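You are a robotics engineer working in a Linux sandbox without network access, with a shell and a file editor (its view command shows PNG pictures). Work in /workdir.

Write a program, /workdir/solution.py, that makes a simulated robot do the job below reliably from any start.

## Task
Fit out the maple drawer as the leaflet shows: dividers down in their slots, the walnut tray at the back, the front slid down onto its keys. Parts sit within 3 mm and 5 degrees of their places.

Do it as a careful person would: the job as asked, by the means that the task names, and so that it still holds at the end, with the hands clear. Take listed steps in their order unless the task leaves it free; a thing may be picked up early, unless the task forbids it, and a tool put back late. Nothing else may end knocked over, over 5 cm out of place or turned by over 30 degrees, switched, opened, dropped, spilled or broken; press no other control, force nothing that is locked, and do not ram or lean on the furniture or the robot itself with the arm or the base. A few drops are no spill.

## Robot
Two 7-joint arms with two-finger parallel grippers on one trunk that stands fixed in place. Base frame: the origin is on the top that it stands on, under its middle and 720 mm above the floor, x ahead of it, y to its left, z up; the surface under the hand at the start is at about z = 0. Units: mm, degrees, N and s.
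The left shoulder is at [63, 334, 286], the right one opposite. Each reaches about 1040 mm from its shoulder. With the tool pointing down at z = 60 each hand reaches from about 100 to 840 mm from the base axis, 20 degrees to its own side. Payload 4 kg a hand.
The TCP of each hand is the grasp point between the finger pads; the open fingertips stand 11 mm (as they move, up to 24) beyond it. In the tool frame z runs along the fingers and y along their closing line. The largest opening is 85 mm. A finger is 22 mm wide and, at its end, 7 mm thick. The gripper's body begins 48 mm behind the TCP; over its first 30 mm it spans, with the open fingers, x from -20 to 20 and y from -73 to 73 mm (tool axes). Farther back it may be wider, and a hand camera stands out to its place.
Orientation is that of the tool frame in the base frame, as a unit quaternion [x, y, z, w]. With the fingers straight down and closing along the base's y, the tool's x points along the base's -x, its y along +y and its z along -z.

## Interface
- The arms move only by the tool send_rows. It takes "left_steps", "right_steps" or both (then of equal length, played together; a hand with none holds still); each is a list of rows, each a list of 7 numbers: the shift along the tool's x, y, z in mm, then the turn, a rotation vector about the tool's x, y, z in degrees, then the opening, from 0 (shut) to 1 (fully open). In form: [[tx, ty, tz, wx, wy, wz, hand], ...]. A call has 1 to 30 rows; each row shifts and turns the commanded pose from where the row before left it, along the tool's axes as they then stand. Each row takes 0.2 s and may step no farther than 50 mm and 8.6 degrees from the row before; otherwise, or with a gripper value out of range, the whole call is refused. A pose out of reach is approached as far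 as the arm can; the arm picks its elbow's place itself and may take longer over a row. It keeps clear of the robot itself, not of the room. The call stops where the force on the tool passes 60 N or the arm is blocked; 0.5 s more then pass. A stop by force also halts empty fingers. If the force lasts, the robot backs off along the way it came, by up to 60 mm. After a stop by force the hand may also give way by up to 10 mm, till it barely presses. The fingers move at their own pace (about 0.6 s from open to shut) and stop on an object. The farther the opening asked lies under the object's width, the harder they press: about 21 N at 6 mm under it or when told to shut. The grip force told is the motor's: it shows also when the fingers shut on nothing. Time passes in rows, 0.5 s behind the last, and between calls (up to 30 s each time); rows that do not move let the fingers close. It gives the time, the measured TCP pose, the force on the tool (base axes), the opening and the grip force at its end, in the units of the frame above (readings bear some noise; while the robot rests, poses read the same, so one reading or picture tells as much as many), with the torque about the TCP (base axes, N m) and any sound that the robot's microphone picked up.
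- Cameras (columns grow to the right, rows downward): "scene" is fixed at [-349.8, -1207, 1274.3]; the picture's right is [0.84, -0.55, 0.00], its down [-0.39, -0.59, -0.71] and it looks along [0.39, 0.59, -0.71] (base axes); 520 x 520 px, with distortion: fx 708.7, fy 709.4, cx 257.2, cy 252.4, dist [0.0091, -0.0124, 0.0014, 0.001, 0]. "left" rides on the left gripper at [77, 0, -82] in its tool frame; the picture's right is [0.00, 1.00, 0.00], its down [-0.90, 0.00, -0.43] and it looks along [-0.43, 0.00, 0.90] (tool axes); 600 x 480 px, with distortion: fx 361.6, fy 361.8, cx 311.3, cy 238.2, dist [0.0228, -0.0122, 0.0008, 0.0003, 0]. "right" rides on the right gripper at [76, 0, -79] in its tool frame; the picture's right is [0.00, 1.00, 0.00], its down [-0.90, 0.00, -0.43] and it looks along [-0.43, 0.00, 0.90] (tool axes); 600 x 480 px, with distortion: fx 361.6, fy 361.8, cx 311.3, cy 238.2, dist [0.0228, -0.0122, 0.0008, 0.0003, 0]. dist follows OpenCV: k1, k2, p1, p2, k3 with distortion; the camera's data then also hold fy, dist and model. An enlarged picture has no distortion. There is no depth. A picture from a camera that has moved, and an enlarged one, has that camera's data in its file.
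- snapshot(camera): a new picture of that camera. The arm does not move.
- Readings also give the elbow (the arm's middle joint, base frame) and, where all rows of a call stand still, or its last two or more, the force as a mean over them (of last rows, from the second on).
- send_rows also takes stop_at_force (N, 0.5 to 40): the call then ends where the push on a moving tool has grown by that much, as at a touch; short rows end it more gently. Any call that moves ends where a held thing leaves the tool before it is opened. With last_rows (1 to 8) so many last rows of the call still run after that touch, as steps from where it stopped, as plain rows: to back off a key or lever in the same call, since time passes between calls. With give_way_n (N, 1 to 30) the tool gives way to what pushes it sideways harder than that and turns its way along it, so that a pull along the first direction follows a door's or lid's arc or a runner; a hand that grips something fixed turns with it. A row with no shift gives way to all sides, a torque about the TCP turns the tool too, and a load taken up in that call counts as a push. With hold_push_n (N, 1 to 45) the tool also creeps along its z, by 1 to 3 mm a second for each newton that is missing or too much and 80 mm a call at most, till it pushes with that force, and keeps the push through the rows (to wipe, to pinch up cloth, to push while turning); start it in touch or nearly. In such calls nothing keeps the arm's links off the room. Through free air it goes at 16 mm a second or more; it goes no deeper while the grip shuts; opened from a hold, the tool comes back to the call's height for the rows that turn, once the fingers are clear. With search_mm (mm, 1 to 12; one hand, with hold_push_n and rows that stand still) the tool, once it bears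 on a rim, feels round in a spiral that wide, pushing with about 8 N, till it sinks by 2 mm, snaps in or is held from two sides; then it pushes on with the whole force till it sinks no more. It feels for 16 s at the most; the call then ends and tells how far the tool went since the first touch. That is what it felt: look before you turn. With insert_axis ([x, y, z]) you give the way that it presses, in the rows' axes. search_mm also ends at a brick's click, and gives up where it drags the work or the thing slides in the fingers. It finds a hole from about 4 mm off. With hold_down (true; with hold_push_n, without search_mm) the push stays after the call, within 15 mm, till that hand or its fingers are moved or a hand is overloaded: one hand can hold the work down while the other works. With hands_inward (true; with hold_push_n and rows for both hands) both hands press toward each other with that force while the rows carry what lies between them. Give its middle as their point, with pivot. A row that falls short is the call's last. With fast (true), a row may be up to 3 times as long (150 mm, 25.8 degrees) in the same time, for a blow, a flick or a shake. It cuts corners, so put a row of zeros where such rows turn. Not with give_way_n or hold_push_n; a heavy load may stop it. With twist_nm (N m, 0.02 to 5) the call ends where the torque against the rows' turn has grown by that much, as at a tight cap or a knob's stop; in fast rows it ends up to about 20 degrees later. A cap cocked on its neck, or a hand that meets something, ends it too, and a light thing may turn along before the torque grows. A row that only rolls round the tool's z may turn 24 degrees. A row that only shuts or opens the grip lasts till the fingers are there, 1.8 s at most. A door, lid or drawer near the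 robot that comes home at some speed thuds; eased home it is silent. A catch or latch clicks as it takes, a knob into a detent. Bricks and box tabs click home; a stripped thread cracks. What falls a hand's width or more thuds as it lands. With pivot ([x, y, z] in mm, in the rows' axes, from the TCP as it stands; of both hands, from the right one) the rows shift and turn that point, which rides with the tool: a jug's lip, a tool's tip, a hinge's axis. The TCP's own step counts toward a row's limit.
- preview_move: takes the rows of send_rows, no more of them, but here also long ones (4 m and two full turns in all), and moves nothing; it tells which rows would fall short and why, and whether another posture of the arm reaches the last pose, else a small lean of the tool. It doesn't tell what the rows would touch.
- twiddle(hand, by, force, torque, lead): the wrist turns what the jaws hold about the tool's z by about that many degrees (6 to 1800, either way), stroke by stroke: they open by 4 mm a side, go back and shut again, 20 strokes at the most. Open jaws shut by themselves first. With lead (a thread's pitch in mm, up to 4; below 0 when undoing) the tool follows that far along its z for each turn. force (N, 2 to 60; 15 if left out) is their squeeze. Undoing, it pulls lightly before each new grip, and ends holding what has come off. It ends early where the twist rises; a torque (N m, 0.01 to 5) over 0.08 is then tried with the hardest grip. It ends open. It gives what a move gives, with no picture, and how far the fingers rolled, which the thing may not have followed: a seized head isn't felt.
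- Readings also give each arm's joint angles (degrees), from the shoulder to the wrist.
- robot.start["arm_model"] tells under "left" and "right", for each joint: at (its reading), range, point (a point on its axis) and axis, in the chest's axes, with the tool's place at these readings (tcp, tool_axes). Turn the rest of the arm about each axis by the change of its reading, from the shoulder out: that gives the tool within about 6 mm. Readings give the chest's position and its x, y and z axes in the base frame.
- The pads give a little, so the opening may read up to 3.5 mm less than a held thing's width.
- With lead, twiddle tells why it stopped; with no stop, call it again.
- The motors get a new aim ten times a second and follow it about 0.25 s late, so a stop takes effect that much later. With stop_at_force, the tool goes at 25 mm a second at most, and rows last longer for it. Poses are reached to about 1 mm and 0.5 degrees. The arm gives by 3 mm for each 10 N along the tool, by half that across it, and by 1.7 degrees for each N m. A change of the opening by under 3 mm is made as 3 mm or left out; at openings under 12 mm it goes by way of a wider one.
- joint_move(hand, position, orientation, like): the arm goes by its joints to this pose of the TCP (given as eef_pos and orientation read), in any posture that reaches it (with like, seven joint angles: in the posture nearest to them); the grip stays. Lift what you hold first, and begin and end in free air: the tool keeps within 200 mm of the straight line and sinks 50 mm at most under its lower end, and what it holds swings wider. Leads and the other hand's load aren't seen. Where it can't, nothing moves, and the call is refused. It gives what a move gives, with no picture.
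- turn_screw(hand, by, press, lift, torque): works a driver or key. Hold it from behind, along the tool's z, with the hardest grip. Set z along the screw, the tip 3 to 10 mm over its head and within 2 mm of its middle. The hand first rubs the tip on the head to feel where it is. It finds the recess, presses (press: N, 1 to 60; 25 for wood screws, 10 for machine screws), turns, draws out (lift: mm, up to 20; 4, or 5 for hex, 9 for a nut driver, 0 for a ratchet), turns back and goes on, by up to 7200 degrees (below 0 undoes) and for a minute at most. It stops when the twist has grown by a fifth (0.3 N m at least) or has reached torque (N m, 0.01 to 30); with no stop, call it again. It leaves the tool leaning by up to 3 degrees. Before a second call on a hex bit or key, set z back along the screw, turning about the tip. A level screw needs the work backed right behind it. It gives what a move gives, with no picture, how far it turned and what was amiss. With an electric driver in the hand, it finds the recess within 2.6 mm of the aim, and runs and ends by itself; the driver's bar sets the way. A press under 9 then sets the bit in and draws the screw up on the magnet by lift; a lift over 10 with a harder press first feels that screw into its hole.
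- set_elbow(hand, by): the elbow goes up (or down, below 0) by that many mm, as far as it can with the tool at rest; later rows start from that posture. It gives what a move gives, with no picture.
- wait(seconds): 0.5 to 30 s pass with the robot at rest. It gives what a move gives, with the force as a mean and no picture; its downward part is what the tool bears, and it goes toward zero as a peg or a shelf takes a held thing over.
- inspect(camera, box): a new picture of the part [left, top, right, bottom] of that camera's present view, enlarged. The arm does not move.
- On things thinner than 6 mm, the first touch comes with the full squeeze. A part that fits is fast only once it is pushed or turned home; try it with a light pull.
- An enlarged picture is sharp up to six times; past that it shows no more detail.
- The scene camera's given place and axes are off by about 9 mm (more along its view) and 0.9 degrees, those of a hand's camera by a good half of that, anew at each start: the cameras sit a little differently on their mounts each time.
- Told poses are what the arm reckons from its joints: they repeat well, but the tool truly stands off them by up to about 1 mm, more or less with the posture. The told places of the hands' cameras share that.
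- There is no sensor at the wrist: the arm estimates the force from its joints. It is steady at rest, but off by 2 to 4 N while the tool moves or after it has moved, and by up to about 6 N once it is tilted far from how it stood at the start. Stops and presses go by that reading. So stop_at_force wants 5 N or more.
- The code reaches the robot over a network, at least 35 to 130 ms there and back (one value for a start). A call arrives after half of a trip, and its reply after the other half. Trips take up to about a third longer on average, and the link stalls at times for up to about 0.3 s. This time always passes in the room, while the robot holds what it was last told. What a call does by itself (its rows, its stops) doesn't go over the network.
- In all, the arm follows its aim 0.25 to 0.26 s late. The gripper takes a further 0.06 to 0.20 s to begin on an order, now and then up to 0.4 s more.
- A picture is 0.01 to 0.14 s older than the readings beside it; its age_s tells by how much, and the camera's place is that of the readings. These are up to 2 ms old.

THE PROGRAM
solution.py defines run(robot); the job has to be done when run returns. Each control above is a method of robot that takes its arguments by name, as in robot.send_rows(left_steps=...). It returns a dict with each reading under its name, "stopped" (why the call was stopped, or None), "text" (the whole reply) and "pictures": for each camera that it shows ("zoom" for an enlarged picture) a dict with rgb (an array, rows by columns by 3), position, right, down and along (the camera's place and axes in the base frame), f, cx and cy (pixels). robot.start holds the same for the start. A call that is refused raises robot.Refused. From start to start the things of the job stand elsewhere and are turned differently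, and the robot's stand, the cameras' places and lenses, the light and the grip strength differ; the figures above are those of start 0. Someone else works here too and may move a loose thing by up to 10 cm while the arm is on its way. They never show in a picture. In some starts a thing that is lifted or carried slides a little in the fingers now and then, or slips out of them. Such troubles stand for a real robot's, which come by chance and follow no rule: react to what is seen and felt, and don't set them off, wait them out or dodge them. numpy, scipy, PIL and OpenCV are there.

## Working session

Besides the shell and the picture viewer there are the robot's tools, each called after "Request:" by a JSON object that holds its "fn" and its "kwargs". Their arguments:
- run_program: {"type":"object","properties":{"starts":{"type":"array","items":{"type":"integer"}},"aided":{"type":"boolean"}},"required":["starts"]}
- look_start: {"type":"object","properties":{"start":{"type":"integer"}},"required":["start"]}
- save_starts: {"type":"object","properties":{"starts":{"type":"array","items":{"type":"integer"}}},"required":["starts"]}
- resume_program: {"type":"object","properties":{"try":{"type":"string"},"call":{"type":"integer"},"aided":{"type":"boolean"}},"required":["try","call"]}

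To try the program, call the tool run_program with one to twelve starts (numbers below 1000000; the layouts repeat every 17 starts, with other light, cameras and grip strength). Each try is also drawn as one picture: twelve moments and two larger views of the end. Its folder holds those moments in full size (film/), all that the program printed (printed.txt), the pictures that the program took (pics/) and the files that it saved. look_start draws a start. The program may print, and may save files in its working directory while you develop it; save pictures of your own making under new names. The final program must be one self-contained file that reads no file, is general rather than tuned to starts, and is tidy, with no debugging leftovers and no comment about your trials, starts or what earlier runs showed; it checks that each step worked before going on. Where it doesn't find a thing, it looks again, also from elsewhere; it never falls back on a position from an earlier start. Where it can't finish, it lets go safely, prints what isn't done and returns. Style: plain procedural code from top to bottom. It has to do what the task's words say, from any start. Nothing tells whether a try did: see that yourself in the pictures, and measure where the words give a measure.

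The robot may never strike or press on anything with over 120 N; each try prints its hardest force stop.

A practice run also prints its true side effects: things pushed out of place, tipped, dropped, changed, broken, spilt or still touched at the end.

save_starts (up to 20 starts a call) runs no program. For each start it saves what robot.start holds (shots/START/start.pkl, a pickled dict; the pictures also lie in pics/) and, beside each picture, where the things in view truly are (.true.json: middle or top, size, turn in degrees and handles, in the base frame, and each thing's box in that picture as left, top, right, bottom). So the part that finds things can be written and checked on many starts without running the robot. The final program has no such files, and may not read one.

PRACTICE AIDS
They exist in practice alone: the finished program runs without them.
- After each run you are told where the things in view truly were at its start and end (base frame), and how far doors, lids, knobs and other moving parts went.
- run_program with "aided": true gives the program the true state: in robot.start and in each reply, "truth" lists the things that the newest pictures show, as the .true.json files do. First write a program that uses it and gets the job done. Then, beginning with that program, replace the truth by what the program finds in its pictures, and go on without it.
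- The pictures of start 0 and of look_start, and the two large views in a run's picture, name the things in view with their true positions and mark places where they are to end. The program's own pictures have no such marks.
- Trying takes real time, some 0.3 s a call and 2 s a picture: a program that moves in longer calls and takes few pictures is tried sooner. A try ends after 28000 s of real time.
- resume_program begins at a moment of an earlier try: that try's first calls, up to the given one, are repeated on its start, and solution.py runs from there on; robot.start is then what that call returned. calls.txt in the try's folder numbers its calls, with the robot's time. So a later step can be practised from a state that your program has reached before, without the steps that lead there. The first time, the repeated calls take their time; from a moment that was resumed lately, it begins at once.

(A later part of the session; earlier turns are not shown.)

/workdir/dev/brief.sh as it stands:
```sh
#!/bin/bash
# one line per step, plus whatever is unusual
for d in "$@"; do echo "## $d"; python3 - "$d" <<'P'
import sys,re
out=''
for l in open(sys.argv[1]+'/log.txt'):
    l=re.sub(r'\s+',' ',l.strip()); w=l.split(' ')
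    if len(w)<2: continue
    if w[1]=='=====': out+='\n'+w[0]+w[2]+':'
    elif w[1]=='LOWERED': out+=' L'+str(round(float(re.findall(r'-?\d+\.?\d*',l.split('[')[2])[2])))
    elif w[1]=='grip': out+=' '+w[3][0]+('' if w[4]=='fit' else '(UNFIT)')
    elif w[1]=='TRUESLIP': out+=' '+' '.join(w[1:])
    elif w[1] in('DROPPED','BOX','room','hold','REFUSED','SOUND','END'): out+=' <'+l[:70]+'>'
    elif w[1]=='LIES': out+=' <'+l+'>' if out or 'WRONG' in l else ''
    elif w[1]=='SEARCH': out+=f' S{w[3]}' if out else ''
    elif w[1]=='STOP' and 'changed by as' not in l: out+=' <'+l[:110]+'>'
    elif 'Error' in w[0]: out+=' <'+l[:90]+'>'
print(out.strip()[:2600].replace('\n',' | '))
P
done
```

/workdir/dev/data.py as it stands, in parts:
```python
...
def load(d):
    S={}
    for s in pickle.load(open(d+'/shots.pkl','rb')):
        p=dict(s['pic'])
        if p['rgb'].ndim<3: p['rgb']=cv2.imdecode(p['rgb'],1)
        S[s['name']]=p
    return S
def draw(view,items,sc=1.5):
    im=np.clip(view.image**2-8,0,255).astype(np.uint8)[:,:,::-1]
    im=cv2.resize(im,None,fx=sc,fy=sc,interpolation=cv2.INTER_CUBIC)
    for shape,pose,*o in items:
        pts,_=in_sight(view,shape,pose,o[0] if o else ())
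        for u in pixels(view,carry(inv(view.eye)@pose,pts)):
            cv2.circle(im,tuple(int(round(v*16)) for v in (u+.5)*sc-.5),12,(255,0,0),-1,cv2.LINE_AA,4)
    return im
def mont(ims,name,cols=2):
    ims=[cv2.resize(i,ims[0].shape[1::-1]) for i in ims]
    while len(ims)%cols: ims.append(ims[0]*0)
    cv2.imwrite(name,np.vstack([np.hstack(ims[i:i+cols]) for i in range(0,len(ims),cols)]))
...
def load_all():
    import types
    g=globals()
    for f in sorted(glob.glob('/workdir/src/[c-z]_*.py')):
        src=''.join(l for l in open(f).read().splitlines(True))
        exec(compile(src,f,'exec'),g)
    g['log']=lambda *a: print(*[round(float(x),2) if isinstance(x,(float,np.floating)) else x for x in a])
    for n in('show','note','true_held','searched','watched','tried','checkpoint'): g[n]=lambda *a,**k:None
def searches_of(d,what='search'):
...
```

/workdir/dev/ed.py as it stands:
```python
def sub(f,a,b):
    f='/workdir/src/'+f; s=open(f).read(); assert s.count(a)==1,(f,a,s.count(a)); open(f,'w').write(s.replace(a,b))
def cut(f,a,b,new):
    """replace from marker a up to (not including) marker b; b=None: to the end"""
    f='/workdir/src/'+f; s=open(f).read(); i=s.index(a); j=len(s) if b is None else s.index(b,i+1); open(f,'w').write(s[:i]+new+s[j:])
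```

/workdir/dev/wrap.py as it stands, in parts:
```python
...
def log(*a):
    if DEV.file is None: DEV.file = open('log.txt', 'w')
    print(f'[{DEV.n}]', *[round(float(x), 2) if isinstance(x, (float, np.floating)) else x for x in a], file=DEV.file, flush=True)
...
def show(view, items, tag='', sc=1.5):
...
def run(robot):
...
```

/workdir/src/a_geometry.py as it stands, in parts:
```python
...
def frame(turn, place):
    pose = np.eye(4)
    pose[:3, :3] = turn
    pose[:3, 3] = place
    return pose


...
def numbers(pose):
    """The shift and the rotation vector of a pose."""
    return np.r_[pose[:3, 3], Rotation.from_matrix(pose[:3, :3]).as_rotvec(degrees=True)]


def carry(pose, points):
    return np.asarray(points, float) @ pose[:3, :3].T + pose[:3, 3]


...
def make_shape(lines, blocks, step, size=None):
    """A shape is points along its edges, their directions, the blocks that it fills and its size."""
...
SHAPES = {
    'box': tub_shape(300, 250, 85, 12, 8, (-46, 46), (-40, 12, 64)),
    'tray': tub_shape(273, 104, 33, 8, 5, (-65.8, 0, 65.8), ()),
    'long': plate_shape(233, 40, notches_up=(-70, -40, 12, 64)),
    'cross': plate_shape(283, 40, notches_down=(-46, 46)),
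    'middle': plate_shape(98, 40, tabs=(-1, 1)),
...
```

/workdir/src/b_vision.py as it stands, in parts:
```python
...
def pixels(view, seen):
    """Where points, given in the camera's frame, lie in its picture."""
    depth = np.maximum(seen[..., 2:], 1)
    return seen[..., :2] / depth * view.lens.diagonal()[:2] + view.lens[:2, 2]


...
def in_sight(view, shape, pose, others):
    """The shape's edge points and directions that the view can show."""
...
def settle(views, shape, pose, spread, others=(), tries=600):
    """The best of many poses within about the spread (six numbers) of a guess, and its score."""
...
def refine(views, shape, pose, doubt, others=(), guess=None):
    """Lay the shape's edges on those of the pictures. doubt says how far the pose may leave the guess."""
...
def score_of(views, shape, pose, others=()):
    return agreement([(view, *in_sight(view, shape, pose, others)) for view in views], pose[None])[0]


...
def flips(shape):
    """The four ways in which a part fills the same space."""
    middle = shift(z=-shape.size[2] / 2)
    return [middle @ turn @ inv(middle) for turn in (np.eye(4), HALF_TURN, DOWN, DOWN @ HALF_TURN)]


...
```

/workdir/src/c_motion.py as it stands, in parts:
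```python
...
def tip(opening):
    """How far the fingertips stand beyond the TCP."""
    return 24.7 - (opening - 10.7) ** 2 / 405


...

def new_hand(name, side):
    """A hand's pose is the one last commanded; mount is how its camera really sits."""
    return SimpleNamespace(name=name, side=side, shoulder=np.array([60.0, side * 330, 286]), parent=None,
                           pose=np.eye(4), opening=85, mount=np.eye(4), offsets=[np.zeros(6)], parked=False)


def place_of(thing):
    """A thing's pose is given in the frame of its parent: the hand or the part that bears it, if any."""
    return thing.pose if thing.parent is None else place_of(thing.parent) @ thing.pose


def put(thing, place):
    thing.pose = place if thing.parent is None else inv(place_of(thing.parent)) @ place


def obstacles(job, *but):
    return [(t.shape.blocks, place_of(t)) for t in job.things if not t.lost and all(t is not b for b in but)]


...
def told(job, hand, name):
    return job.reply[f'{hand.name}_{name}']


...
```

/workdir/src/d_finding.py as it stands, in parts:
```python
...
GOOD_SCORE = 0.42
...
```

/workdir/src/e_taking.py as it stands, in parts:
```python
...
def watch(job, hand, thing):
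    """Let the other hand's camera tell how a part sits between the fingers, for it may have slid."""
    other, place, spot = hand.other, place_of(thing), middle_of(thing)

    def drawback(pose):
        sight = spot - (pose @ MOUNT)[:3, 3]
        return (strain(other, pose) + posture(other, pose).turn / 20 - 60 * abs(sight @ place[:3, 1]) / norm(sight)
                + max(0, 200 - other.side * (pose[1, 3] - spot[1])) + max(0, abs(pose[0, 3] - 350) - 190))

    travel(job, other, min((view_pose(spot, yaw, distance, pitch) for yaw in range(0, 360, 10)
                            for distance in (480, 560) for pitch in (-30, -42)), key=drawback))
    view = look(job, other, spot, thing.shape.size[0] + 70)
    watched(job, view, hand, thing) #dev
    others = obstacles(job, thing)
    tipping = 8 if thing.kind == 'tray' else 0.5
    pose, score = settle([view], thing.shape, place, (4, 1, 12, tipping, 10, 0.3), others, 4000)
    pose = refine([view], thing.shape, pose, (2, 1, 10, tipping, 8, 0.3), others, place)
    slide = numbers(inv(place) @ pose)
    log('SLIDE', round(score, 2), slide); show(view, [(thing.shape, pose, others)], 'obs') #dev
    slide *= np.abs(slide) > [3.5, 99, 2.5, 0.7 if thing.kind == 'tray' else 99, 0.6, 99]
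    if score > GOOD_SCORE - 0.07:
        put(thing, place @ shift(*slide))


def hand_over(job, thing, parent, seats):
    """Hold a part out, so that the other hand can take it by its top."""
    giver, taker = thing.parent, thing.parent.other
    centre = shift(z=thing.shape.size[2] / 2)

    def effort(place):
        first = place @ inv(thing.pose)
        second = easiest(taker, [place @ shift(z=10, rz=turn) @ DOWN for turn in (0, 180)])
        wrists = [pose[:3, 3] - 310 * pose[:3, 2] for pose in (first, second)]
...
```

```bash
cd /workdir; dev/brief.sh runs/017_*
```

```text
## runs/017_start0
[56]long: l TRUESLIP [-1.3 0.6 -4.9] tilt 0 L0 | [78]long: l L1 | [101]cross: r L2 | [134]cross: r L0 | [160]middle: r L1 | [183]side: r L1 | [209]side: r L2 | [235]tray: r L-1 | [258]slat: r L0 | [280]slat: r L-1 | [305]slat: r L-1 | [332]front: l L15 <[365] END 1151 s real>
## runs/017_start7
[56]long: <[56] room 3.6 [-4. -6.93 0. ] 0.0> l L0 | [88]long: l L59 L59 L58 TRUESLIP [1.8 0.3 0.8] tilt 8 L56 L29 L29 TRUESLIP [-2.1 0.8 0.8] tilt 17 TRUESLIP [4. 0.7 0.9] tilt 0 L55 L29 L28 TRUESLIP [3.6 1.2 0.9] tilt 15 L56 L29 L29 TRUESLIP [-1.9 0.8 0.8] tilt 15 TRUESLIP [3.9 0.8 0.8] tilt 0 L32 L28 L28 TRUESLIP [3.8 1.1 1.3] tilt 15 L58 L58 L56 TRUESLIP [-1.9 0.9 1.6] tilt 9 L58 L58 L57 TRUESLIP [1.5 1.2 1.2] tilt 8 L56 L29 L29 TRUESLIP [-1.9 1.2 -0.2] tilt 18 TRUESLIP [4.6 1.2 0.2] tilt 0 L57 L28 L28 TRUESLIP [3.1 1.6 1.9] tilt 16 TRUESLIP [-2.2 0.8 2.2] tilt 0 L-1 | [235]cross: <[235] room 1.85 [ 2. -3.46 0. ] 0.0> l L0 | [269]cross: r L0 r L0 | [320]middle: r L0 | [345]side: r L10 L9 L9 S0.58 <[380] LIES [450.0, 23.0, 38.0] 15.0 tilt 12 found [449. 23. 38.] tilt 12 OK> l L1 | [403]side: r L1 | [427]tray: l L0 | [455]slat: r L0 | [480]slat: r L0 | [502]slat: r L3 | [524]front: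 l L14 <[555] END 1880 s real>
## runs/017_start8
[57]long: <[57] room 8.37 [ -0. -16. 0.] 0.0> l TRUESLIP [1. 1.4 3.2] tilt 0 L-1 | [89]long: r TRUESLIP [-0.9 0.2 -2.9] tilt 0 L62 L62 L60 TRUESLIP [-2.9 -0. 1.1] tilt 7 L60 L60 L58 TRUESLIP [-3.7 -0.2 1.2] tilt 9 L1 | [138]cross: l L1 | [162]cross: l TRUESLIP [-1.8 1.1 -0.5] tilt 2 L36 L30 L30 TRUESLIP [-3.6 1.2 2. ] tilt 12 L-1 | [199]middle: r L-1 | [225]side: r L4 L4 L4 | [255]side: r TRUESLIP [ 0.2 -1.6 -10.4] tilt 0 L2 | [281]tray: r L0 | [303]slat: r <[310] STOP stopped in row 6 (right hand): the held thing left the tool; the commanded []> <[310] DROPPED slat [ 369.83 -416.07 62.01]> S0.41 <[323] LIES [369.0, -415.0, 20.0] -90.0 tilt 0 found [ 371. -416. 19.] tilt 3 OK> r L-1 | [344]slat: r TRUESLIP [ 1. -0. 2.9] tilt 0 L0 | [366]slat: r <[373] STOP stopped in row 6 (right hand): the held thing left the tool; the commanded []> <[373] DROPPED slat [ 455.81 -416.65 62.07]> S0.41 <[384] LIES [454.0, -415.0, 20.0] -90.0 tilt 0 found [ 455. -416. 19.] tilt 178 OK> r(UNFIT) <[390] hold out 0.87 [ 368.69 13.94 220.02 0.34 -122.23 -121.93]> <[392] REFUSED joint_move it found no way there; nothing moved> l <[402] STOP ['right hand out of reach, approached as far as the arm can: row 16 (row 16: joint 6, 7 at its end > TRUESLIP [ 2.5 -0.5 -1.4] tilt 176 TRUESLIP [ 3. -1.3 3. ] tilt 179 L0 | [419]front: l TRUESLIP [-1.3 -1.4 2.5] tilt 0 L16 l TRUESLIP [-2.7 1.6 0.3] tilt 1 L14 l TRUESLIP [-0.4 1.7 4.9] tilt 1 L15 l TRUESLIP [-0.4 1.6 3.2] tilt 0 L15 l TRUESLIP [0.1 1.4 2.7] tilt 1 L15 <[554] END 1761 s real>
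## runs/017_start9
[59]long: <[59] room 7.91 [ -0. -20. 0.] 0.0> l L0 | [91]long: r L2 | [116]cross: l L1 | [143]cross: l L1 | [167]middle: l L0 | [190]side: l TRUESLIP [-0.3 -0.5 2.5] tilt 3 L0 | [214]side: r L0 | [239]tray: l L1 | [263]slat: r L0 | [288]slat: r L3 | [310]slat: r L0 | [332]front: l L14 <[369] END 1131 s real>
```

```bash
cd /workdir; cat > /tmp/t14.py <<'E'
exec(open('dev/data.py').read()); load_all()
W=searches_of('runs/017_start9','watch')
print([(k,w.kind) for k,w in enumerate(W)])
ims=[]
for w in (W[4],W[5],W[-2],W[-1]):
    v=w.views[0]; hand=next(h for h in w.job.hands if h.name==w.spot)
    u=pixels(v,carry(inv(v.eye)@hand.pose,[0,0,5])).astype(int); r=int(v.lens[0,0]/480*45)
    im=draw(v,[],1)[max(0,u[1]-r):u[1]+r,max(0,u[0]-r):u[0]+r]; ims.append(cv2.resize(np.uint8(255*(im/255)**0.6),(560,560),interpolation=cv2.INTER_CUBIC))
mont(ims,'/tmp/m.jpg',4)
E
python3 /tmp/t14.py
```

```text
[(0, 'long'), (1, 'long'), (2, 'cross'), (3, 'cross'), (4, 'middle'), (5, 'side'), (6, 'side'), (7, 'tray'), (8, 'slat'), (9, 'slat'), (10, 'slat'), (11, 'front')]
```

View /tmp/m.jpg

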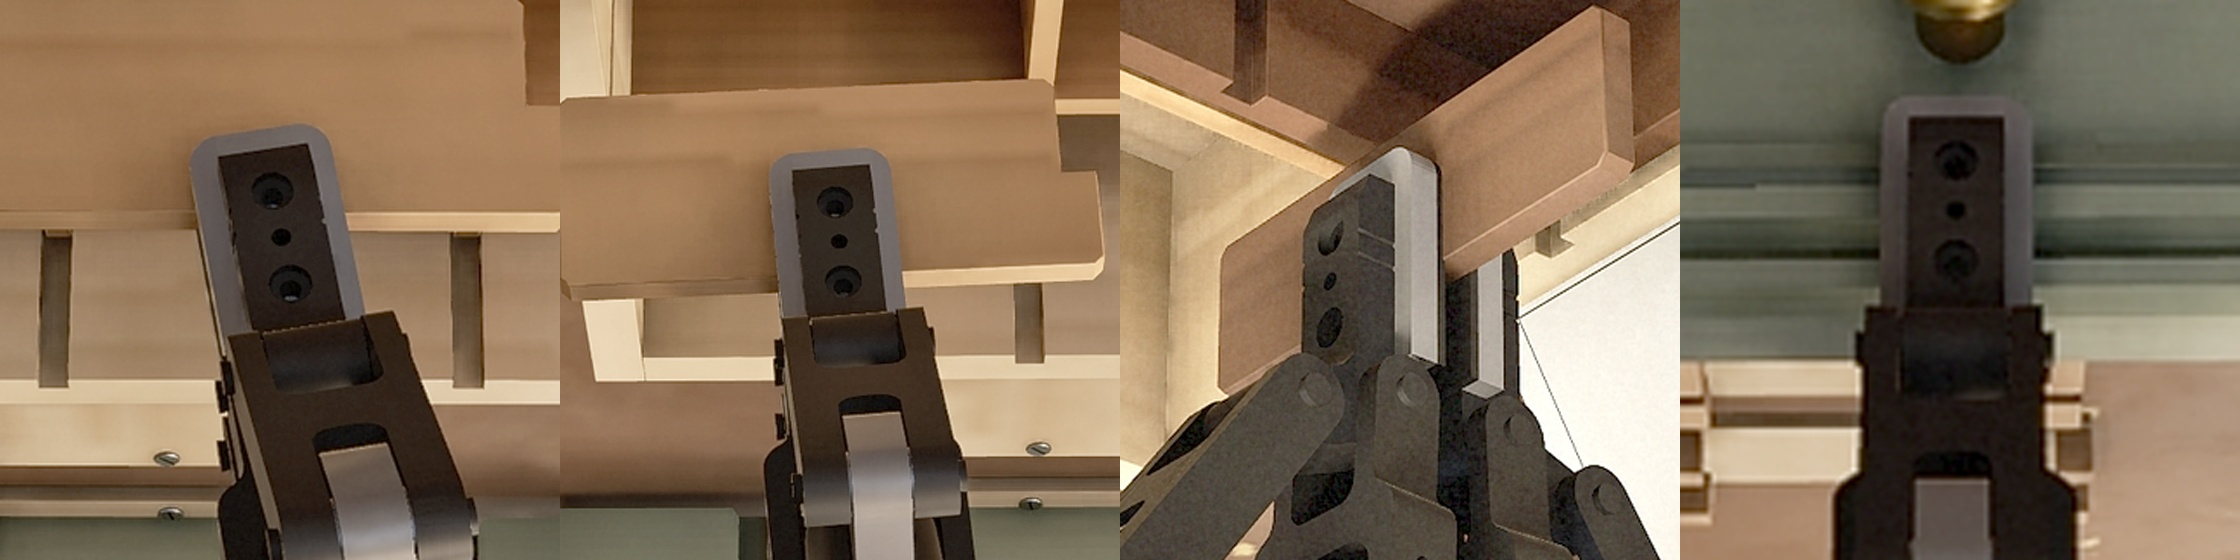

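```bash
cd /workdir; cat > /tmp/t15.py <<'E'
exec(open('dev/data.py').read()); load_all()
W=[w for d in ('runs/017_start9','runs/017_start0','runs/017_start8','runs/017_start7') for w in searches_of(d,'watch')]
pickle.dump(W,open('/tmp/W.pkl','wb'))
def lines_of(opening,t=7,cw=7,ct=13,ce=5.5):
    half,end=opening/2,tip(opening); L={}
    for s in(-1,1):
        L.setdefault('side_in',[]).extend([((x,s*half,end-4),(x,s*half,end-34)) for x in(-11,11)])
        L.setdefault('side_out',[]).extend([((x,s*(half+t),end-4),(x,s*(half+t),end-34)) for x in(-11,11)])
        L.setdefault('tip_out',[]).append(((-7,s*(half+t),end),(7,s*(half+t),end)))
        L.setdefault('tip_in',[]).append(((-7,s*half,end),(7,s*half,end)))
        L.setdefault('car_in',[]).extend([((x,s*(half+t),end-ce-1),(x,s*(half+t),end-32)) for x in(-cw,cw)])
        L.setdefault('car_out',[]).extend([((x,s*(half+ct),end-10),(x,s*(half+ct),end-28)) for x in(-cw,cw)])
        L.setdefault('car_tip',[]).append(((-6,s*(half+t),end-ce),(6,s*(half+t),end-ce)))
    B=[np.sort([(-w,s*a,end-37),(w,s*b,e)],0) for s in(-1,1) for w,a,b,e in((11,half,half+t,end),(cw,half+t,half+ct,end-ce))]
    return L,B
ims=[]
for k in (4,5,10,11,0,7,16,20):
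    w=W[k]; v=w.views[0]; hand=next(h for h in w.job.hands if h.name==w.spot); thing=next(t for t in w.job.things if t.parent is hand)
    L,B=lines_of(w.score); sh=make_shape(sum(L.values(),[]),B,1.5)
    v.blockers=[v.blockers[0],(v.blockers[1][0][[0,1,4,5,6,7,8]],hand.pose)]
    o=[(thing.shape.blocks,w.pose)]
    P,sc=settle([v],sh,hand.pose,(5,0,5,0,0,0),o,3000); P=refine([v],sh,P,(3,.01,3,.01,.3,.01),o)
    print(k,w.kind,round(sc,2),numbers(inv(hand.pose)@P),round(v.lens[0,0]))
    u=pixels(v,carry(inv(v.eye)@P,[0,0,5])); r=v.lens[0,0]/480*30; z=280/r
    im=draw(v,[],z); 
    pts,_=in_sight(v,sh,P,o)
    im=np.uint8(255*(im/255)**0.6)
    for q in pixels(v,carry(inv(v.eye)@P,pts)): cv2.circle(im,tuple(int(x) for x in (q+.5)*z-.5),2,(255,0,0),-1)
    c=((u+.5)*z).astype(int); ims.append(im[max(0,c[1]-280):c[1]+280,max(0,c[0]-240):c[0]+240])
mont(ims,'/tmp/m.jpg',4)
E
python3 /tmp/t15.py
```

```text
4 middle 0.64 [ 0.23 -0.    1.83  0.    0.03  0.  ] 1700
5 side 0.73 [ 0.47  0.   -1.66 -0.    0.01 -0.  ] 1970
10 slat 0.34 [ 3.56 -0.   -4.61  0.   -0.01  0.  ] 1735
11 front 0.64 [-1.04 -0.   -0.67  0.    0.05 -0.  ] 755
0 long 0.54 [-1.71  0.    0.74 -0.    0.    0.  ] 943
7 tray 0.76 [ 0.83  0.    1.85 -0.   -0.06 -0.  ] 975
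16 middle 0.64 [ 0.86  0.   -5.06 -0.    0.02 -0.  ] 1970
20 slat 0.35 [-0.85 -0.   -4.54  0.    0.01  0.  ] 1735
```

View /tmp/m.jpg

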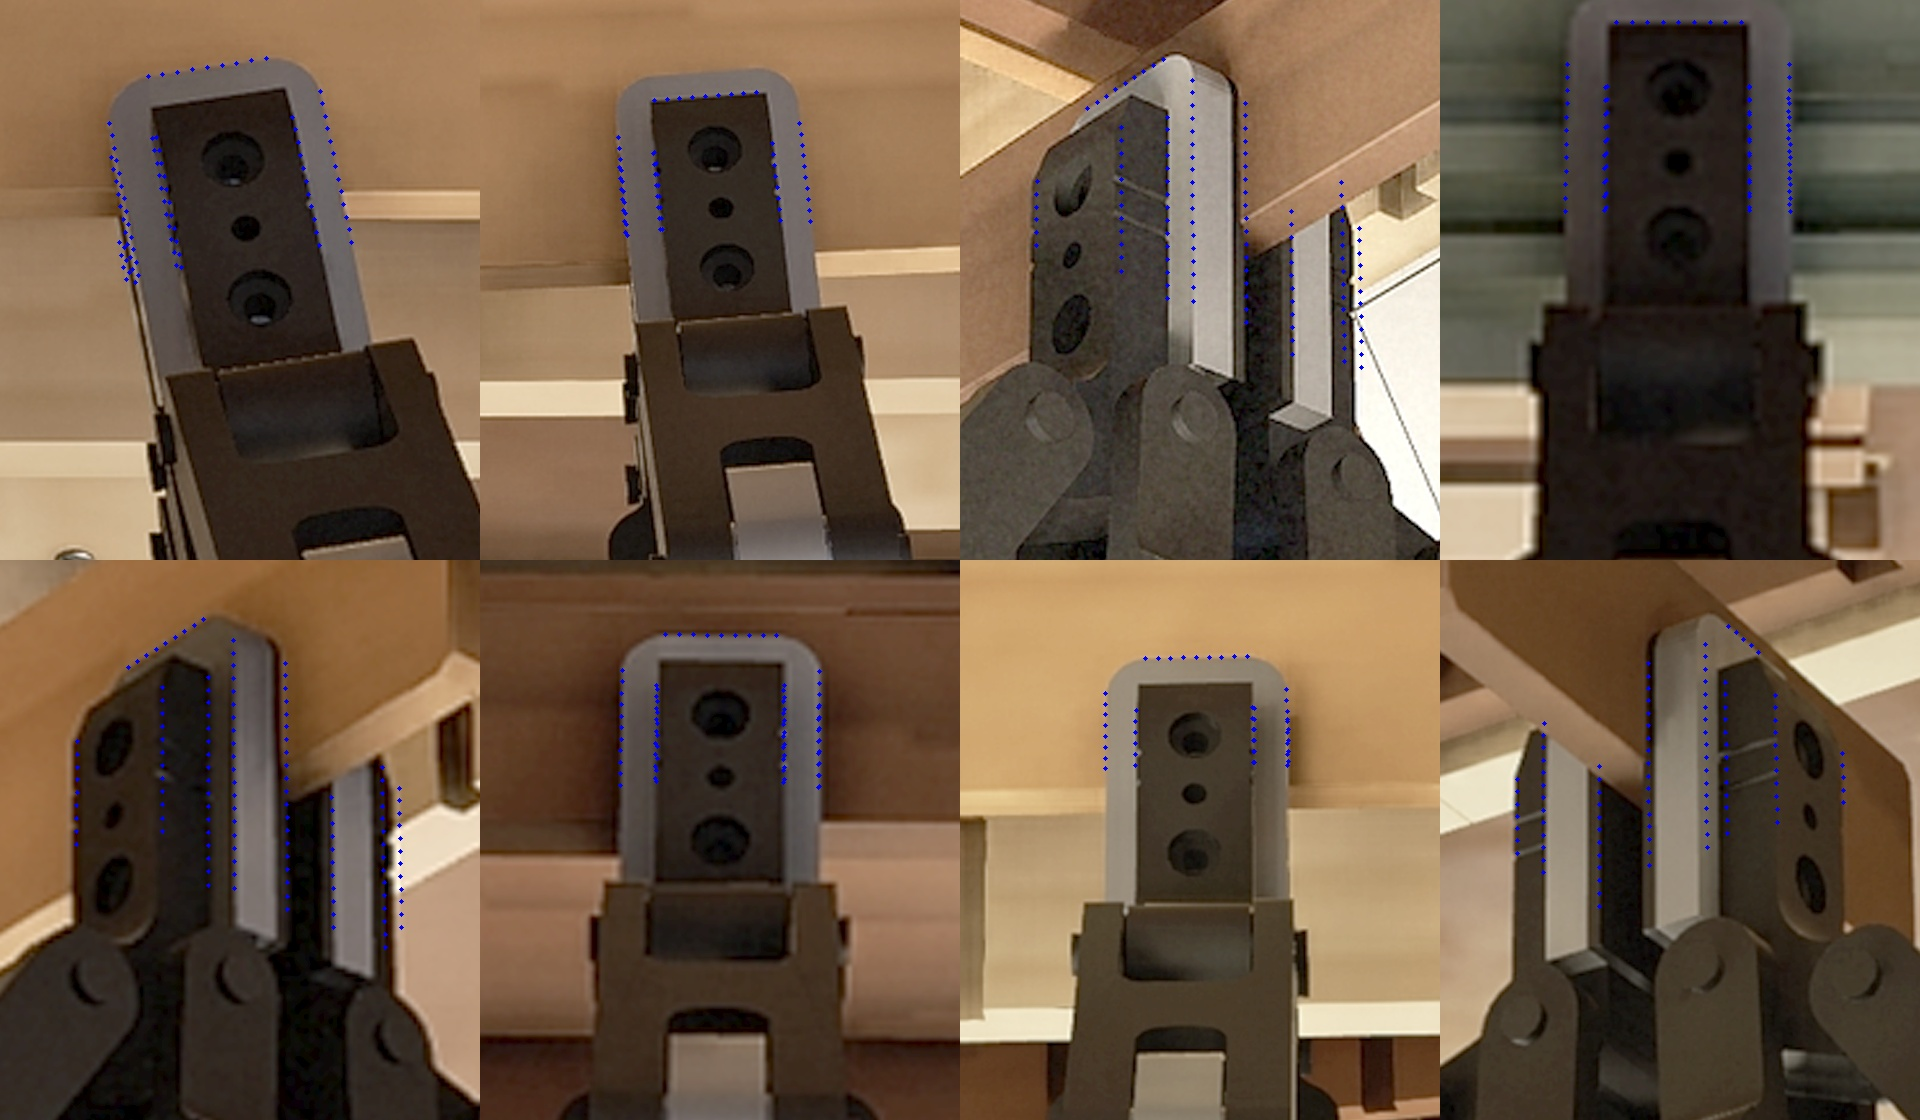

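```bash
cd /workdir; cat > /tmp/t16.py <<'E'
exec(open('dev/data.py').read()); load_all()
W=pickle.load(open('/tmp/W.pkl','rb'))
def fshape(opening,p):
    half,end=opening/2,tip(opening); L=[]
    pw,t,cw,ct,ce,ci,h0=p
    for s in(-1,1):
        L+=[((x,s*(half+y),end-4),(x,s*(half+y),end-34)) for x in(-pw,pw) for y in(h0,t)]
        L+=[((-7,s*(half+t),end),(7,s*(half+t),end))]
        L+=[((x,s*(half+y),end-z),(x,s*(half+y),end-30)) for x in(-cw,cw) for y,z in((t,7),(ct,11))]
        L+=[((-6,s*(half+y),end-z),(6,s*(half+y),end-z)) for y,z in((ct,ce),)]
    B=[np.sort([(-w,s*a,end-37),(w,s*b,e)],0) for s in(-1,1) for w,a,b,e in((pw,half+h0,half+t,end),(cw,half+t,half+ct,end-ce))]
    return make_shape(L,B,1)
D=[]
p=np.array([10.8,7,6.6,13,7.5,0,0.3])
for w in W[:44]:
    v=w.views[0]; hand=next(h for h in w.job.hands if h.name==w.spot); thing=next(t for t in w.job.things if t.parent is hand)
    if v.lens[0,0]<1400: continue
    v.blockers=[v.blockers[0]]; o=[(thing.shape.blocks,w.pose)]
    P,sc=settle([v],fshape(w.score,p),hand.pose,(5,0,7,0,0,0),o,3000)
    D.append([v,w.score,P,o,w.kind,hand.pose])
def total(p,upd=False):
    S=[]
    for d in D:
        P,sc=settle([d[0]],fshape(d[1],p),d[2],(.8,0,1.5,0,0,0),d[3],60); S.append(sc)
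        if upd: d[2]=P
    return np.array(S)
best=total(p).mean(); print(len(D),best)
for step in(0.8,0.4,0.2):
    for i in (4,0,1,2,3,6):
        for sg in(1,-1):
            while True:
                q=p.copy(); q[i]+=sg*step; s=total(q).mean()
                if s>best+0.001: best,p=s,q; total(p,True)
                else: break
    print(p,best,flush=True)
for d,s in zip(D,total(p)): print(d[4],round(s,2),numbers(inv(d[5])@d[2])[:3])
E
OMP_NUM_THREADS=1 timeout 550 python3 /tmp/t16.py
```

```text
18 0.514529743638733
[10.8  6.2  6.6 13.   7.5  0.   1.1] 0.5990633902282598
[10.8  6.2  7.  13.   7.9  0.   1.1] 0.6403159433798598
[11.   6.2  7.  13.   7.9  0.   1.1] 0.6556843659624174
middle 0.66 [0.22 0.   2.49]
side 0.69 [ 0.45 -0.    2.56]
side 0.63 [ 1.62  0.   -1.9 ]
slat 0.63 [-1.37  0.   -0.59]
slat 0.66 [ 4.09  0.   -4.99]
slat 0.66 [ 2.51  0.   -4.14]
middle 0.6 [ 0.73  0.   -4.37]
side 0.64 [ 0.72 -0.   -3.72]
side 0.65 [ 1.2   0.   -4.77]
slat 0.65 [-0.23 -0.   -3.49]
slat 0.74 [-0.28  0.   -3.85]
slat 0.74 [-0.69  0.   -3.35]
middle 0.64 [-0.84  0.   -1.54]
side 0.62 [-0.65  0.   -3.1 ]
side 0.69 [-0.8   0.   -1.46]
slat 0.64 [-0.74  0.   -0.56]
slat 0.66 [-0.71  0.   -0.09]
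slat 0.61 [2.09 0.   3.28]
```

```bash
cd /workdir; python3 - <<'E'
exec(open('dev/ed.py').read())
sub('c_motion.py','def new_hand(','''def finger_shape(opening):
    """The edges of the fingers' pads and of what carries them, in the tool's frame."""
    lines, blocks, end = [], [], tip(opening)
    for side in (-1, 1):
        face, back, outside = side * (opening / 2 + np.array([1.1, 6.2, 13]))
        for half, near, far, ahead in ((11, face, back, end), (7, back, outside, end - 7.9)):
            lines += [((x, y, ahead - 3), (x, y, end - 32)) for x in (-half, half) for y in (near, far)]
            lines.append(((-6.5, far, ahead), (6.5, far, ahead)))
            blocks.append(np.sort([(-half, near, end - 37), (half, far, ahead)], 0))
    return make_shape(lines, blocks, 1)


def new_hand(''')
cut('e_taking.py','''    others = obstacles(job, thing)
    tipping''','def hand_over(','''    fingers, bare = finger_shape(told(job, hand, 'opening')), SimpleNamespace(**{**vars(view), 'blockers': view.blockers[:1]})
    carried = [(thing.shape.blocks, place)]
    seen, clear = settle([bare], fingers, hand.pose, (7, 0, 8, 0, 0, 0), carried, 4000)
    view.eye = hand.pose @ inv(refine([bare], fingers, seen, (1, 0, 1, 0, 0, 0), carried)) @ view.eye
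    others = obstacles(job, thing)
    tipping = 8 if thing.kind == 'tray' else 0
    fits = [settle([view], thing.shape, place, np.array([5, 0, 12, tipping, 12, 0]) * share, others, 2000) for share in (0.15, 0.4, 1)]
    pose, score = max(fits, key=lambda entry: entry[1])
    pose = refine([view], thing.shape, pose, (2, 0.2, 2, tipping / 3, 2, 0.05), others)
    scores = [score_of([view], thing.shape, pose @ flip, others) for flip in flips(thing.shape)]
    log('SLIDE', round(clear, 2), round(score, 2), numbers(inv(place) @ pose), np.round(scores, 2)); show(view, [(thing.shape, pose, others)], 'obs') #dev
    if min(clear, score) > GOOD_SCORE - 0.07:
        put(thing, pose)


''')
E
cat > /tmp/t17.py <<'E'
exec(open('dev/data.py').read()); load_all()
W=pickle.load(open('/tmp/W.pkl','rb'))
travel=lambda *a:True
def mid(kind,P):
    b=SHAPES[kind].blocks.reshape(-1,3); return carry(P,(b.min(0)+b.max(0))/2)
for k,w in enumerate(W):
    v=w.views[0]; job=w.job; hand=next(h for h in job.hands if h.name==w.spot); thing=next(t for t in job.things if t.parent is hand)
    job.reply={hand.name+'_opening':w.score}
    look=lambda *a:v
    L=[]; log=lambda *a:L.append(a)
    watch(job,hand,thing)
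    P=place_of(thing); a=L[0]
    e=((np.array(w.truth[0]['centre'])-mid(w.kind,P))@P[:3,:3]).round(1) if w.truth else None
    print(k,w.run[9:],w.kind,a[1],a[2],a[3][[0,2,4]].round(1),a[4],'| err',e,'tilt',w.truth and w.truth[0]['tilt'])
E
OMP_NUM_THREADS=1 timeout 550 python3 /tmp/t17.py | tr -s ' '
```

```text
0 start9 long 0.69 0.69 [ 0.5 -0.3 -0.3] [0.69 0.61 0.49 0.53] | err [-1.1 0.4 -0.5] tilt 0
1 start9 long 0.66 0.52 [-1.4 -2.9 0.6] [0.52 0.42 0.39 0.37] | err [1.6 0.1 2.4] tilt 0
2 start9 cross 0.63 0.63 [0.4 0.1 0. ] [0.62 0.62 0.56 0.56] | err [-1. -0.8 -0.4] tilt 0
3 start9 cross 0.66 0.67 [0.4 0.2 0. ] [0.66 0.66 0.61 0.61] | err [-0.6 -0. -0.5] tilt 0
4 start9 middle 0.67 0.63 [ 0.2 -0.3 -0.1] [0.61 0.61 0.42 0.42] | err [-0.6 -0.8 -0.3] tilt 0
5 start9 side 0.7 0.55 [-1.3 3.1 -2.5] [0.54 0.49 0.44 0.45] | err [-0.4 -0.6 -0.6] tilt 3
6 start9 side 0.68 0.58 [ 0.5 -0.1 0.1] [0.57 0.51 0.51 0.54] | err [-0.5 -0.4 0.7] tilt 0
7 start9 tray 0.68 0.64 [ 0.2 1. -0. ] [0.64 0.64 0.65 0.65] | err [-0.6 -0.7 -1.8] tilt 0
8 start9 slat 0.63 0.54 [-0.6 -0.1 0.2] [0.53 0.53 0.53 0.53] | err [-0.3 -0.2 1. ] tilt 0
9 start9 slat 0.66 0.45 [ 0.3 -1. -0.7] [0.41 0.41 0.42 0.42] | err [-1.8 0.4 2. ] tilt 0
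10 start9 slat 0.65 0.48 [-0. -0.5 -0.8] [0.45 0.45 0.47 0.47] | err [-1.4 -0.4 1.6] tilt 0
11 start9 front 0.59 0.46 [0.8 0.8 0.1] [0.46 0.49 0.46 0.54] | err [-1.8 -0.5 -1.9] tilt 0
12 start0 long 0.68 0.55 [ 0.4 -5. 0.4] [0.55 0.45 0.41 0.41] | err [-1.1 0.7 0.1] tilt 0
13 start0 long 0.68 0.58 [ 0.2 -2. -0.1] [0.58 0.45 0.43 0.43] | err [-1. -0.2 1.9] tilt 0
14 start0 cross 0.57 0.58 [ 0.5 -4.4 0.2] [0.58 0.58 0.51 0.51] | err [-1. 1. 2.6] tilt 0
15 start0 cross 0.54 0.66 [ 0.2 -2.4 -0. ] [0.66 0.66 0.6 0.6 ] | err [-1.4 0.2 2.7] tilt 1
16 start0 middle 0.63 0.58 [ 0.2 -2. 0.3] [0.57 0.57 0.37 0.37] | err [-1.4 -0.1 2.7] tilt 0
17 start0 side 0.67 0.58 [-0.5 -1.7 -0.5] [0.58 0.48 0.49 0.49] | err [ 0.9 -0.3 3. ] tilt 0
18 start0 side 0.68 0.58 [ 0.4 -2. 0.3] [0.57 0.49 0.46 0.47] | err [-1.5 0.4 3.1] tilt 0
19 start0 tray 0.54 0.57 [ 0.2 -1.5 -0.2] [0.57 0.57 0.55 0.55] | err [-0.2 0.3 1.9] tilt 1
20 start0 slat 0.65 0.61 [ 0.3 -0.3 -0.5] [0.6 0.6 0.61 0.61] | err [-0.7 0. 0.3] tilt 0
21 start0 slat 0.74 0.53 [ 0.3 -1.7 -0.3] [0.52 0.52 0.55 0.55] | err [-1. 0.4 3. ] tilt 0
22 start0 slat 0.75 0.53 [ 0.2 -1.6 -0.2] [0.53 0.53 0.54 0.54] | err [-0.2 -0. 2.9] tilt 0
23 start0 front 0.46 0.66 [ 0.3 -3.8 -0.3] [0.68 0.45 0.6 0.45] | err [-0.5 -0.7 3.4] tilt 1
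24 start8 long 0.49 0.5 [0.4 0.2 0.1] [0.5 0.4 0.44 0.44] | err [ 0.9 1. -1.3] tilt 0
25 start8 long 0.59 0.57 [-0.4 -4.2 0.4] [0.56 0.42 0.42 0.43] | err [-0.5 0.7 1.3] tilt 0
26 start8 long 0.57 0.57 [-1.3 -0.4 7.7] [0.56 0.41 0.42 0.42] | err [-0.9 0. 1.2] tilt 7
27 start8 long 0.58 0.55 [-0.3 -0.1 9.5] [0.54 0.44 0.42 0.42] | err [-1.2 -0.1 0.8] tilt 9
28 start8 cross 0.63 0.54 [-1.6 -0.5 0.3] [0.51 0.51 0.5 0.5 ] | err [ 0.9 0.8 -0.3] tilt 1
29 start8 cross 0.64 0.44 [-1.4 0.2 0.9] [0.43 0.43 0.44 0.44] | err [-0.1 1.7 -0.7] tilt 1
30 start8 cross 0.65 0.5 [ 0.4 1.4 12.3] [0.5 0.5 0.47 0.47] | err [0.2 0.8 0.2] tilt 12
31 start8 middle 0.63 0.6 [0.9 1.5 0. ] [0.59 0.59 0.36 0.36] | err [-0.7 1. 0.5] tilt 0
32 start8 side 0.62 0.62 [ 0.1 -4.3 -0.9] [0.61 0.52 0.52 0.6 ] | err [-1. 1. 2.8] tilt 1
33 start8 side 0.68 0.68 [ -0.6 -11.5 -0.1] [0.68 0.56 0.56 0.53] | err [ 0.8 -1.6 1.1] tilt 0
34 start8 tray 0.57 0.59 [ 1.1 -1.6 0.1] [0.59 0.59 0.58 0.58] | err [-1.4 1. 3.5] tilt 0
35 start8 slat 0.67 0.59 [-0.9 1.3 -0.3] [0.56 0.56 0.57 0.57] | err [ 1. -0.3 1.3] tilt 0
36 start8 slat 0.69 0.54 [-1.3 1.7 -0.3] [0.53 0.53 0.53 0.53] | err [ 1.8 -0.4 1.3] tilt 0
37 start8 slat 0.62 0.61 [ 3.2 -0.2 2.6] [0.6 0.6 0.63 0.63] | err [ 0.2 -1. -1.2] tilt 176
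38 start8 front 0.56 0.61 [ 4.1 1.9 -0.1] [0.62 0.29 0.58 0.29] | err [-5.4 -1.5 -2.4] tilt 0
39 start8 front 0.59 0.41 [-0.4 -0.3 -1.7] [0.41 0.42 0.39 0.43] | err [-3.6 1.3 0.8] tilt 1
40 start8 front 0.6 0.44 [ 2.7 -0.6 -1.4] [0.45 0.34 0.42 0.35] | err [-4.3 1.5 1. ] tilt 0
41 start8 front 0.59 0.46 [ 2.7 -0.8 -1.1] [0.45 0.35 0.43 0.36] | err [-4. 2. 1.2] tilt 0
42 start8 front 0.6 0.4 [ 1.7 -0.5 -1. ] [0.4 0.43 0.38 0.44] | err [-3. 1. 0.4] tilt 0
43 start7 long 0.65 0.51 [1. 0.2 0.2] [0.52 0.43 0.4 0.37] | err [ 0.3 1. -0.1] tilt 0
44 start7 long 0.64 0.52 [0.9 0.3 0. ] [0.52 0.42 0.39 0.39] | err [0.7 0.2 0.6] tilt 0
45 start7 long 0.6 0.5 [-1.7 0.2 -7.5] [0.5 0.39 0.36 0.36] | err [0.5 0.1 0.4] tilt 8
46 start7 long 0.63 0.53 [ 3.4 -1.1 17.4] [0.53 0.43 0.41 0.4 ] | err [0.2 0.7 1.1] tilt 17
47 start7 long 0.55 0.44 [ -1.3 -2.5 -15.2] [0.42 0.32 0.29 0.28] | err [0.6 1.1 3.6] tilt 15
48 start7 long 0.64 0.53 [ 2.8 -0.7 15.8] [0.53 0.43 0.4 0.38] | err [0.4 0.6 0.9] tilt 15
49 start7 long 0.54 0.45 [ -1.4 -2.4 -15.2] [0.43 0.32 0.29 0.28] | err [0.7 1.1 2.9] tilt 15
50 start7 long 0.63 0.52 [0.9 1. 9. ] [0.52 0.42 0.39 0.38] | err [-0.2 0.8 0.3] tilt 9
51 start7 long 0.58 0.44 [-1.7 1.2 -7.6] [0.45 0.35 0.34 0.32] | err [ 0.7 1. -0.3] tilt 8
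52 start7 long 0.64 0.56 [ 4. -1.5 17.5] [0.58 0.46 0.44 0.41] | err [0.9 0.7 0.6] tilt 18
53 start7 long 0.54 0.47 [ -1.5 -2.2 -15.8] [0.46 0.35 0.33 0.32] | err [0.1 1.5 3.5] tilt 16
54 start7 cross 0.6 0.57 [-0.4 0.5 0.2] [0.57 0.57 0.5 0.5 ] | err [0.9 0. 0.2] tilt 0
55 start7 cross 0.57 0.63 [ 0.1 0.1 -0.4] [0.61 0.61 0.56 0.56] | err [0.2 0.8 0.3] tilt 0
56 start7 cross 0.56 0.58 [ 0.1 1.2 -0.2] [0.57 0.57 0.52 0.52] | err [0.7 1.4 0.5] tilt 0
57 start7 middle 0.67 0.59 [ 0.8 -0. 0. ] [0.58 0.58 0.34 0.34] | err [-0.8 -1.2 0.2] tilt 0
58 start7 side 0.66 0.58 [ 0.2 0. -0.4] [0.57 0.48 0.47 0.46] | err [-0.3 -1.3 0.6] tilt 0
59 start7 side 0.67 0.53 [ 0.3 -0.2 -0.1] [0.52 0.46 0.47 0.46] | err [ 0.5 -0. -0.2] tilt 0
60 start7 side 0.66 0.54 [-0.7 0.1 -0.1] [0.52 0.43 0.39 0.38] | err [0.9 0.6 0. ] tilt 0
61 start7 tray 0.52 0.5 [-0.6 1.1 0.1] [0.49 0.49 0.44 0.44] | err [-0.2 0.3 -0.8] tilt 1
62 start7 slat 0.64 0.56 [0.4 0.4 0.7] [0.55 0.55 0.59 0.59] | err [-0.6 0.7 0.1] tilt 0
63 start7 slat 0.65 0.57 [-0.3 1.2 -0.4] [0.54 0.54 0.57 0.57] | err [ 0.1 -0.4 -0. ] tilt 0
64 start7 slat 0.59 0.63 [-0.5 -0.7 -0.5] [0.62 0.62 0.58 0.58] | err [1.3 0. 2.5] tilt 0
65 start7 front 0.48 0.64 [ 1.5 -4.5 -0.2] [0.65 0.43 0.57 0.42] | err [-2.1 0.7 3.5] tilt 0
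```

```bash
cd /workdir; cat > /tmp/t18.py <<'E'
exec(open('dev/data.py').read()); load_all()
W=pickle.load(open('/tmp/W.pkl','rb'))
travel=lambda *a:True
ims=[]
for k in map(int,sys.argv[1:]):
    w=W[k];v=w.views[0]; job=w.job; hand=next(h for h in job.hands if h.name==w.spot); thing=next(t for t in job.things if t.parent is hand)
    job.reply={hand.name+'_opening':w.score}
    look=lambda *a:v; e0=v.eye.copy(); log=lambda *a:0
    watch(job,hand,thing); print(k,hand.name,(v.eye-e0)[:3,3],np.mean(hand.offsets[-6:],0))
    P=hand.pose
    u=pixels(v,carry(inv(v.eye)@P,[0,0,15])); r=v.lens[0,0]/480*34; z=280/r
    im=np.uint8(255*(draw(v,[],z)/255)**0.6)
    v.blockers=v.blockers[:1]
    for sh,Q,col in((finger_shape(w.score),P,(255,0,0)),(thing.shape,place_of(thing),(0,0,255))):
        pts,_=in_sight(v,sh,Q,[])
        for q in pixels(v,carry(inv(v.eye)@Q,pts)): cv2.circle(im,tuple(int(x) for x in (q+.5)*z-.5),2,col,-1)
    c=((u+.5)*z).astype(int); ims.append(im[max(0,c[1]-280):c[1]+280,max(0,c[0]-240):c[0]+240])
mont(ims,'/tmp/m.jpg',4)
E
python3 /tmp/t18.py 14 17 21 20 23 47 64 38
```

```text
14 right [-0.75  0.11 -4.34] [ 0.13  1.   -2.43 -0.02 -0.06 -0.01]
17 right [-0.72  0.09 -3.87] [-0.84  0.99 -2.92  0.02 -0.02 -0.03]
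21 right [ 0.05  0.29 -3.87] [-0.12 -0.38 -2.85 -0.03 -0.04 -0.02]
20 right [ 0.05  0.28 -1.86] [ 0.66  0.19 -2.84 -0.02 -0.01  0.02]
23 left [-0.11  0.02 -3.36] [-0.68 -0.78  0.49  0.   -0.07 -0.02]
47 left [ 0.06 -0.2  -3.65] [-0.96 -0.4   0.62  0.03 -0.1  -0.03]
64 right [-0.04  0.22 -4.23] [ 0.53  0.74 -0.6   0.08 -0.08 -0.04]
38 left [ 0.32 -5.17  5.08] [-0.7  -0.56  0.66 -0.03 -0.03  0.03]
```

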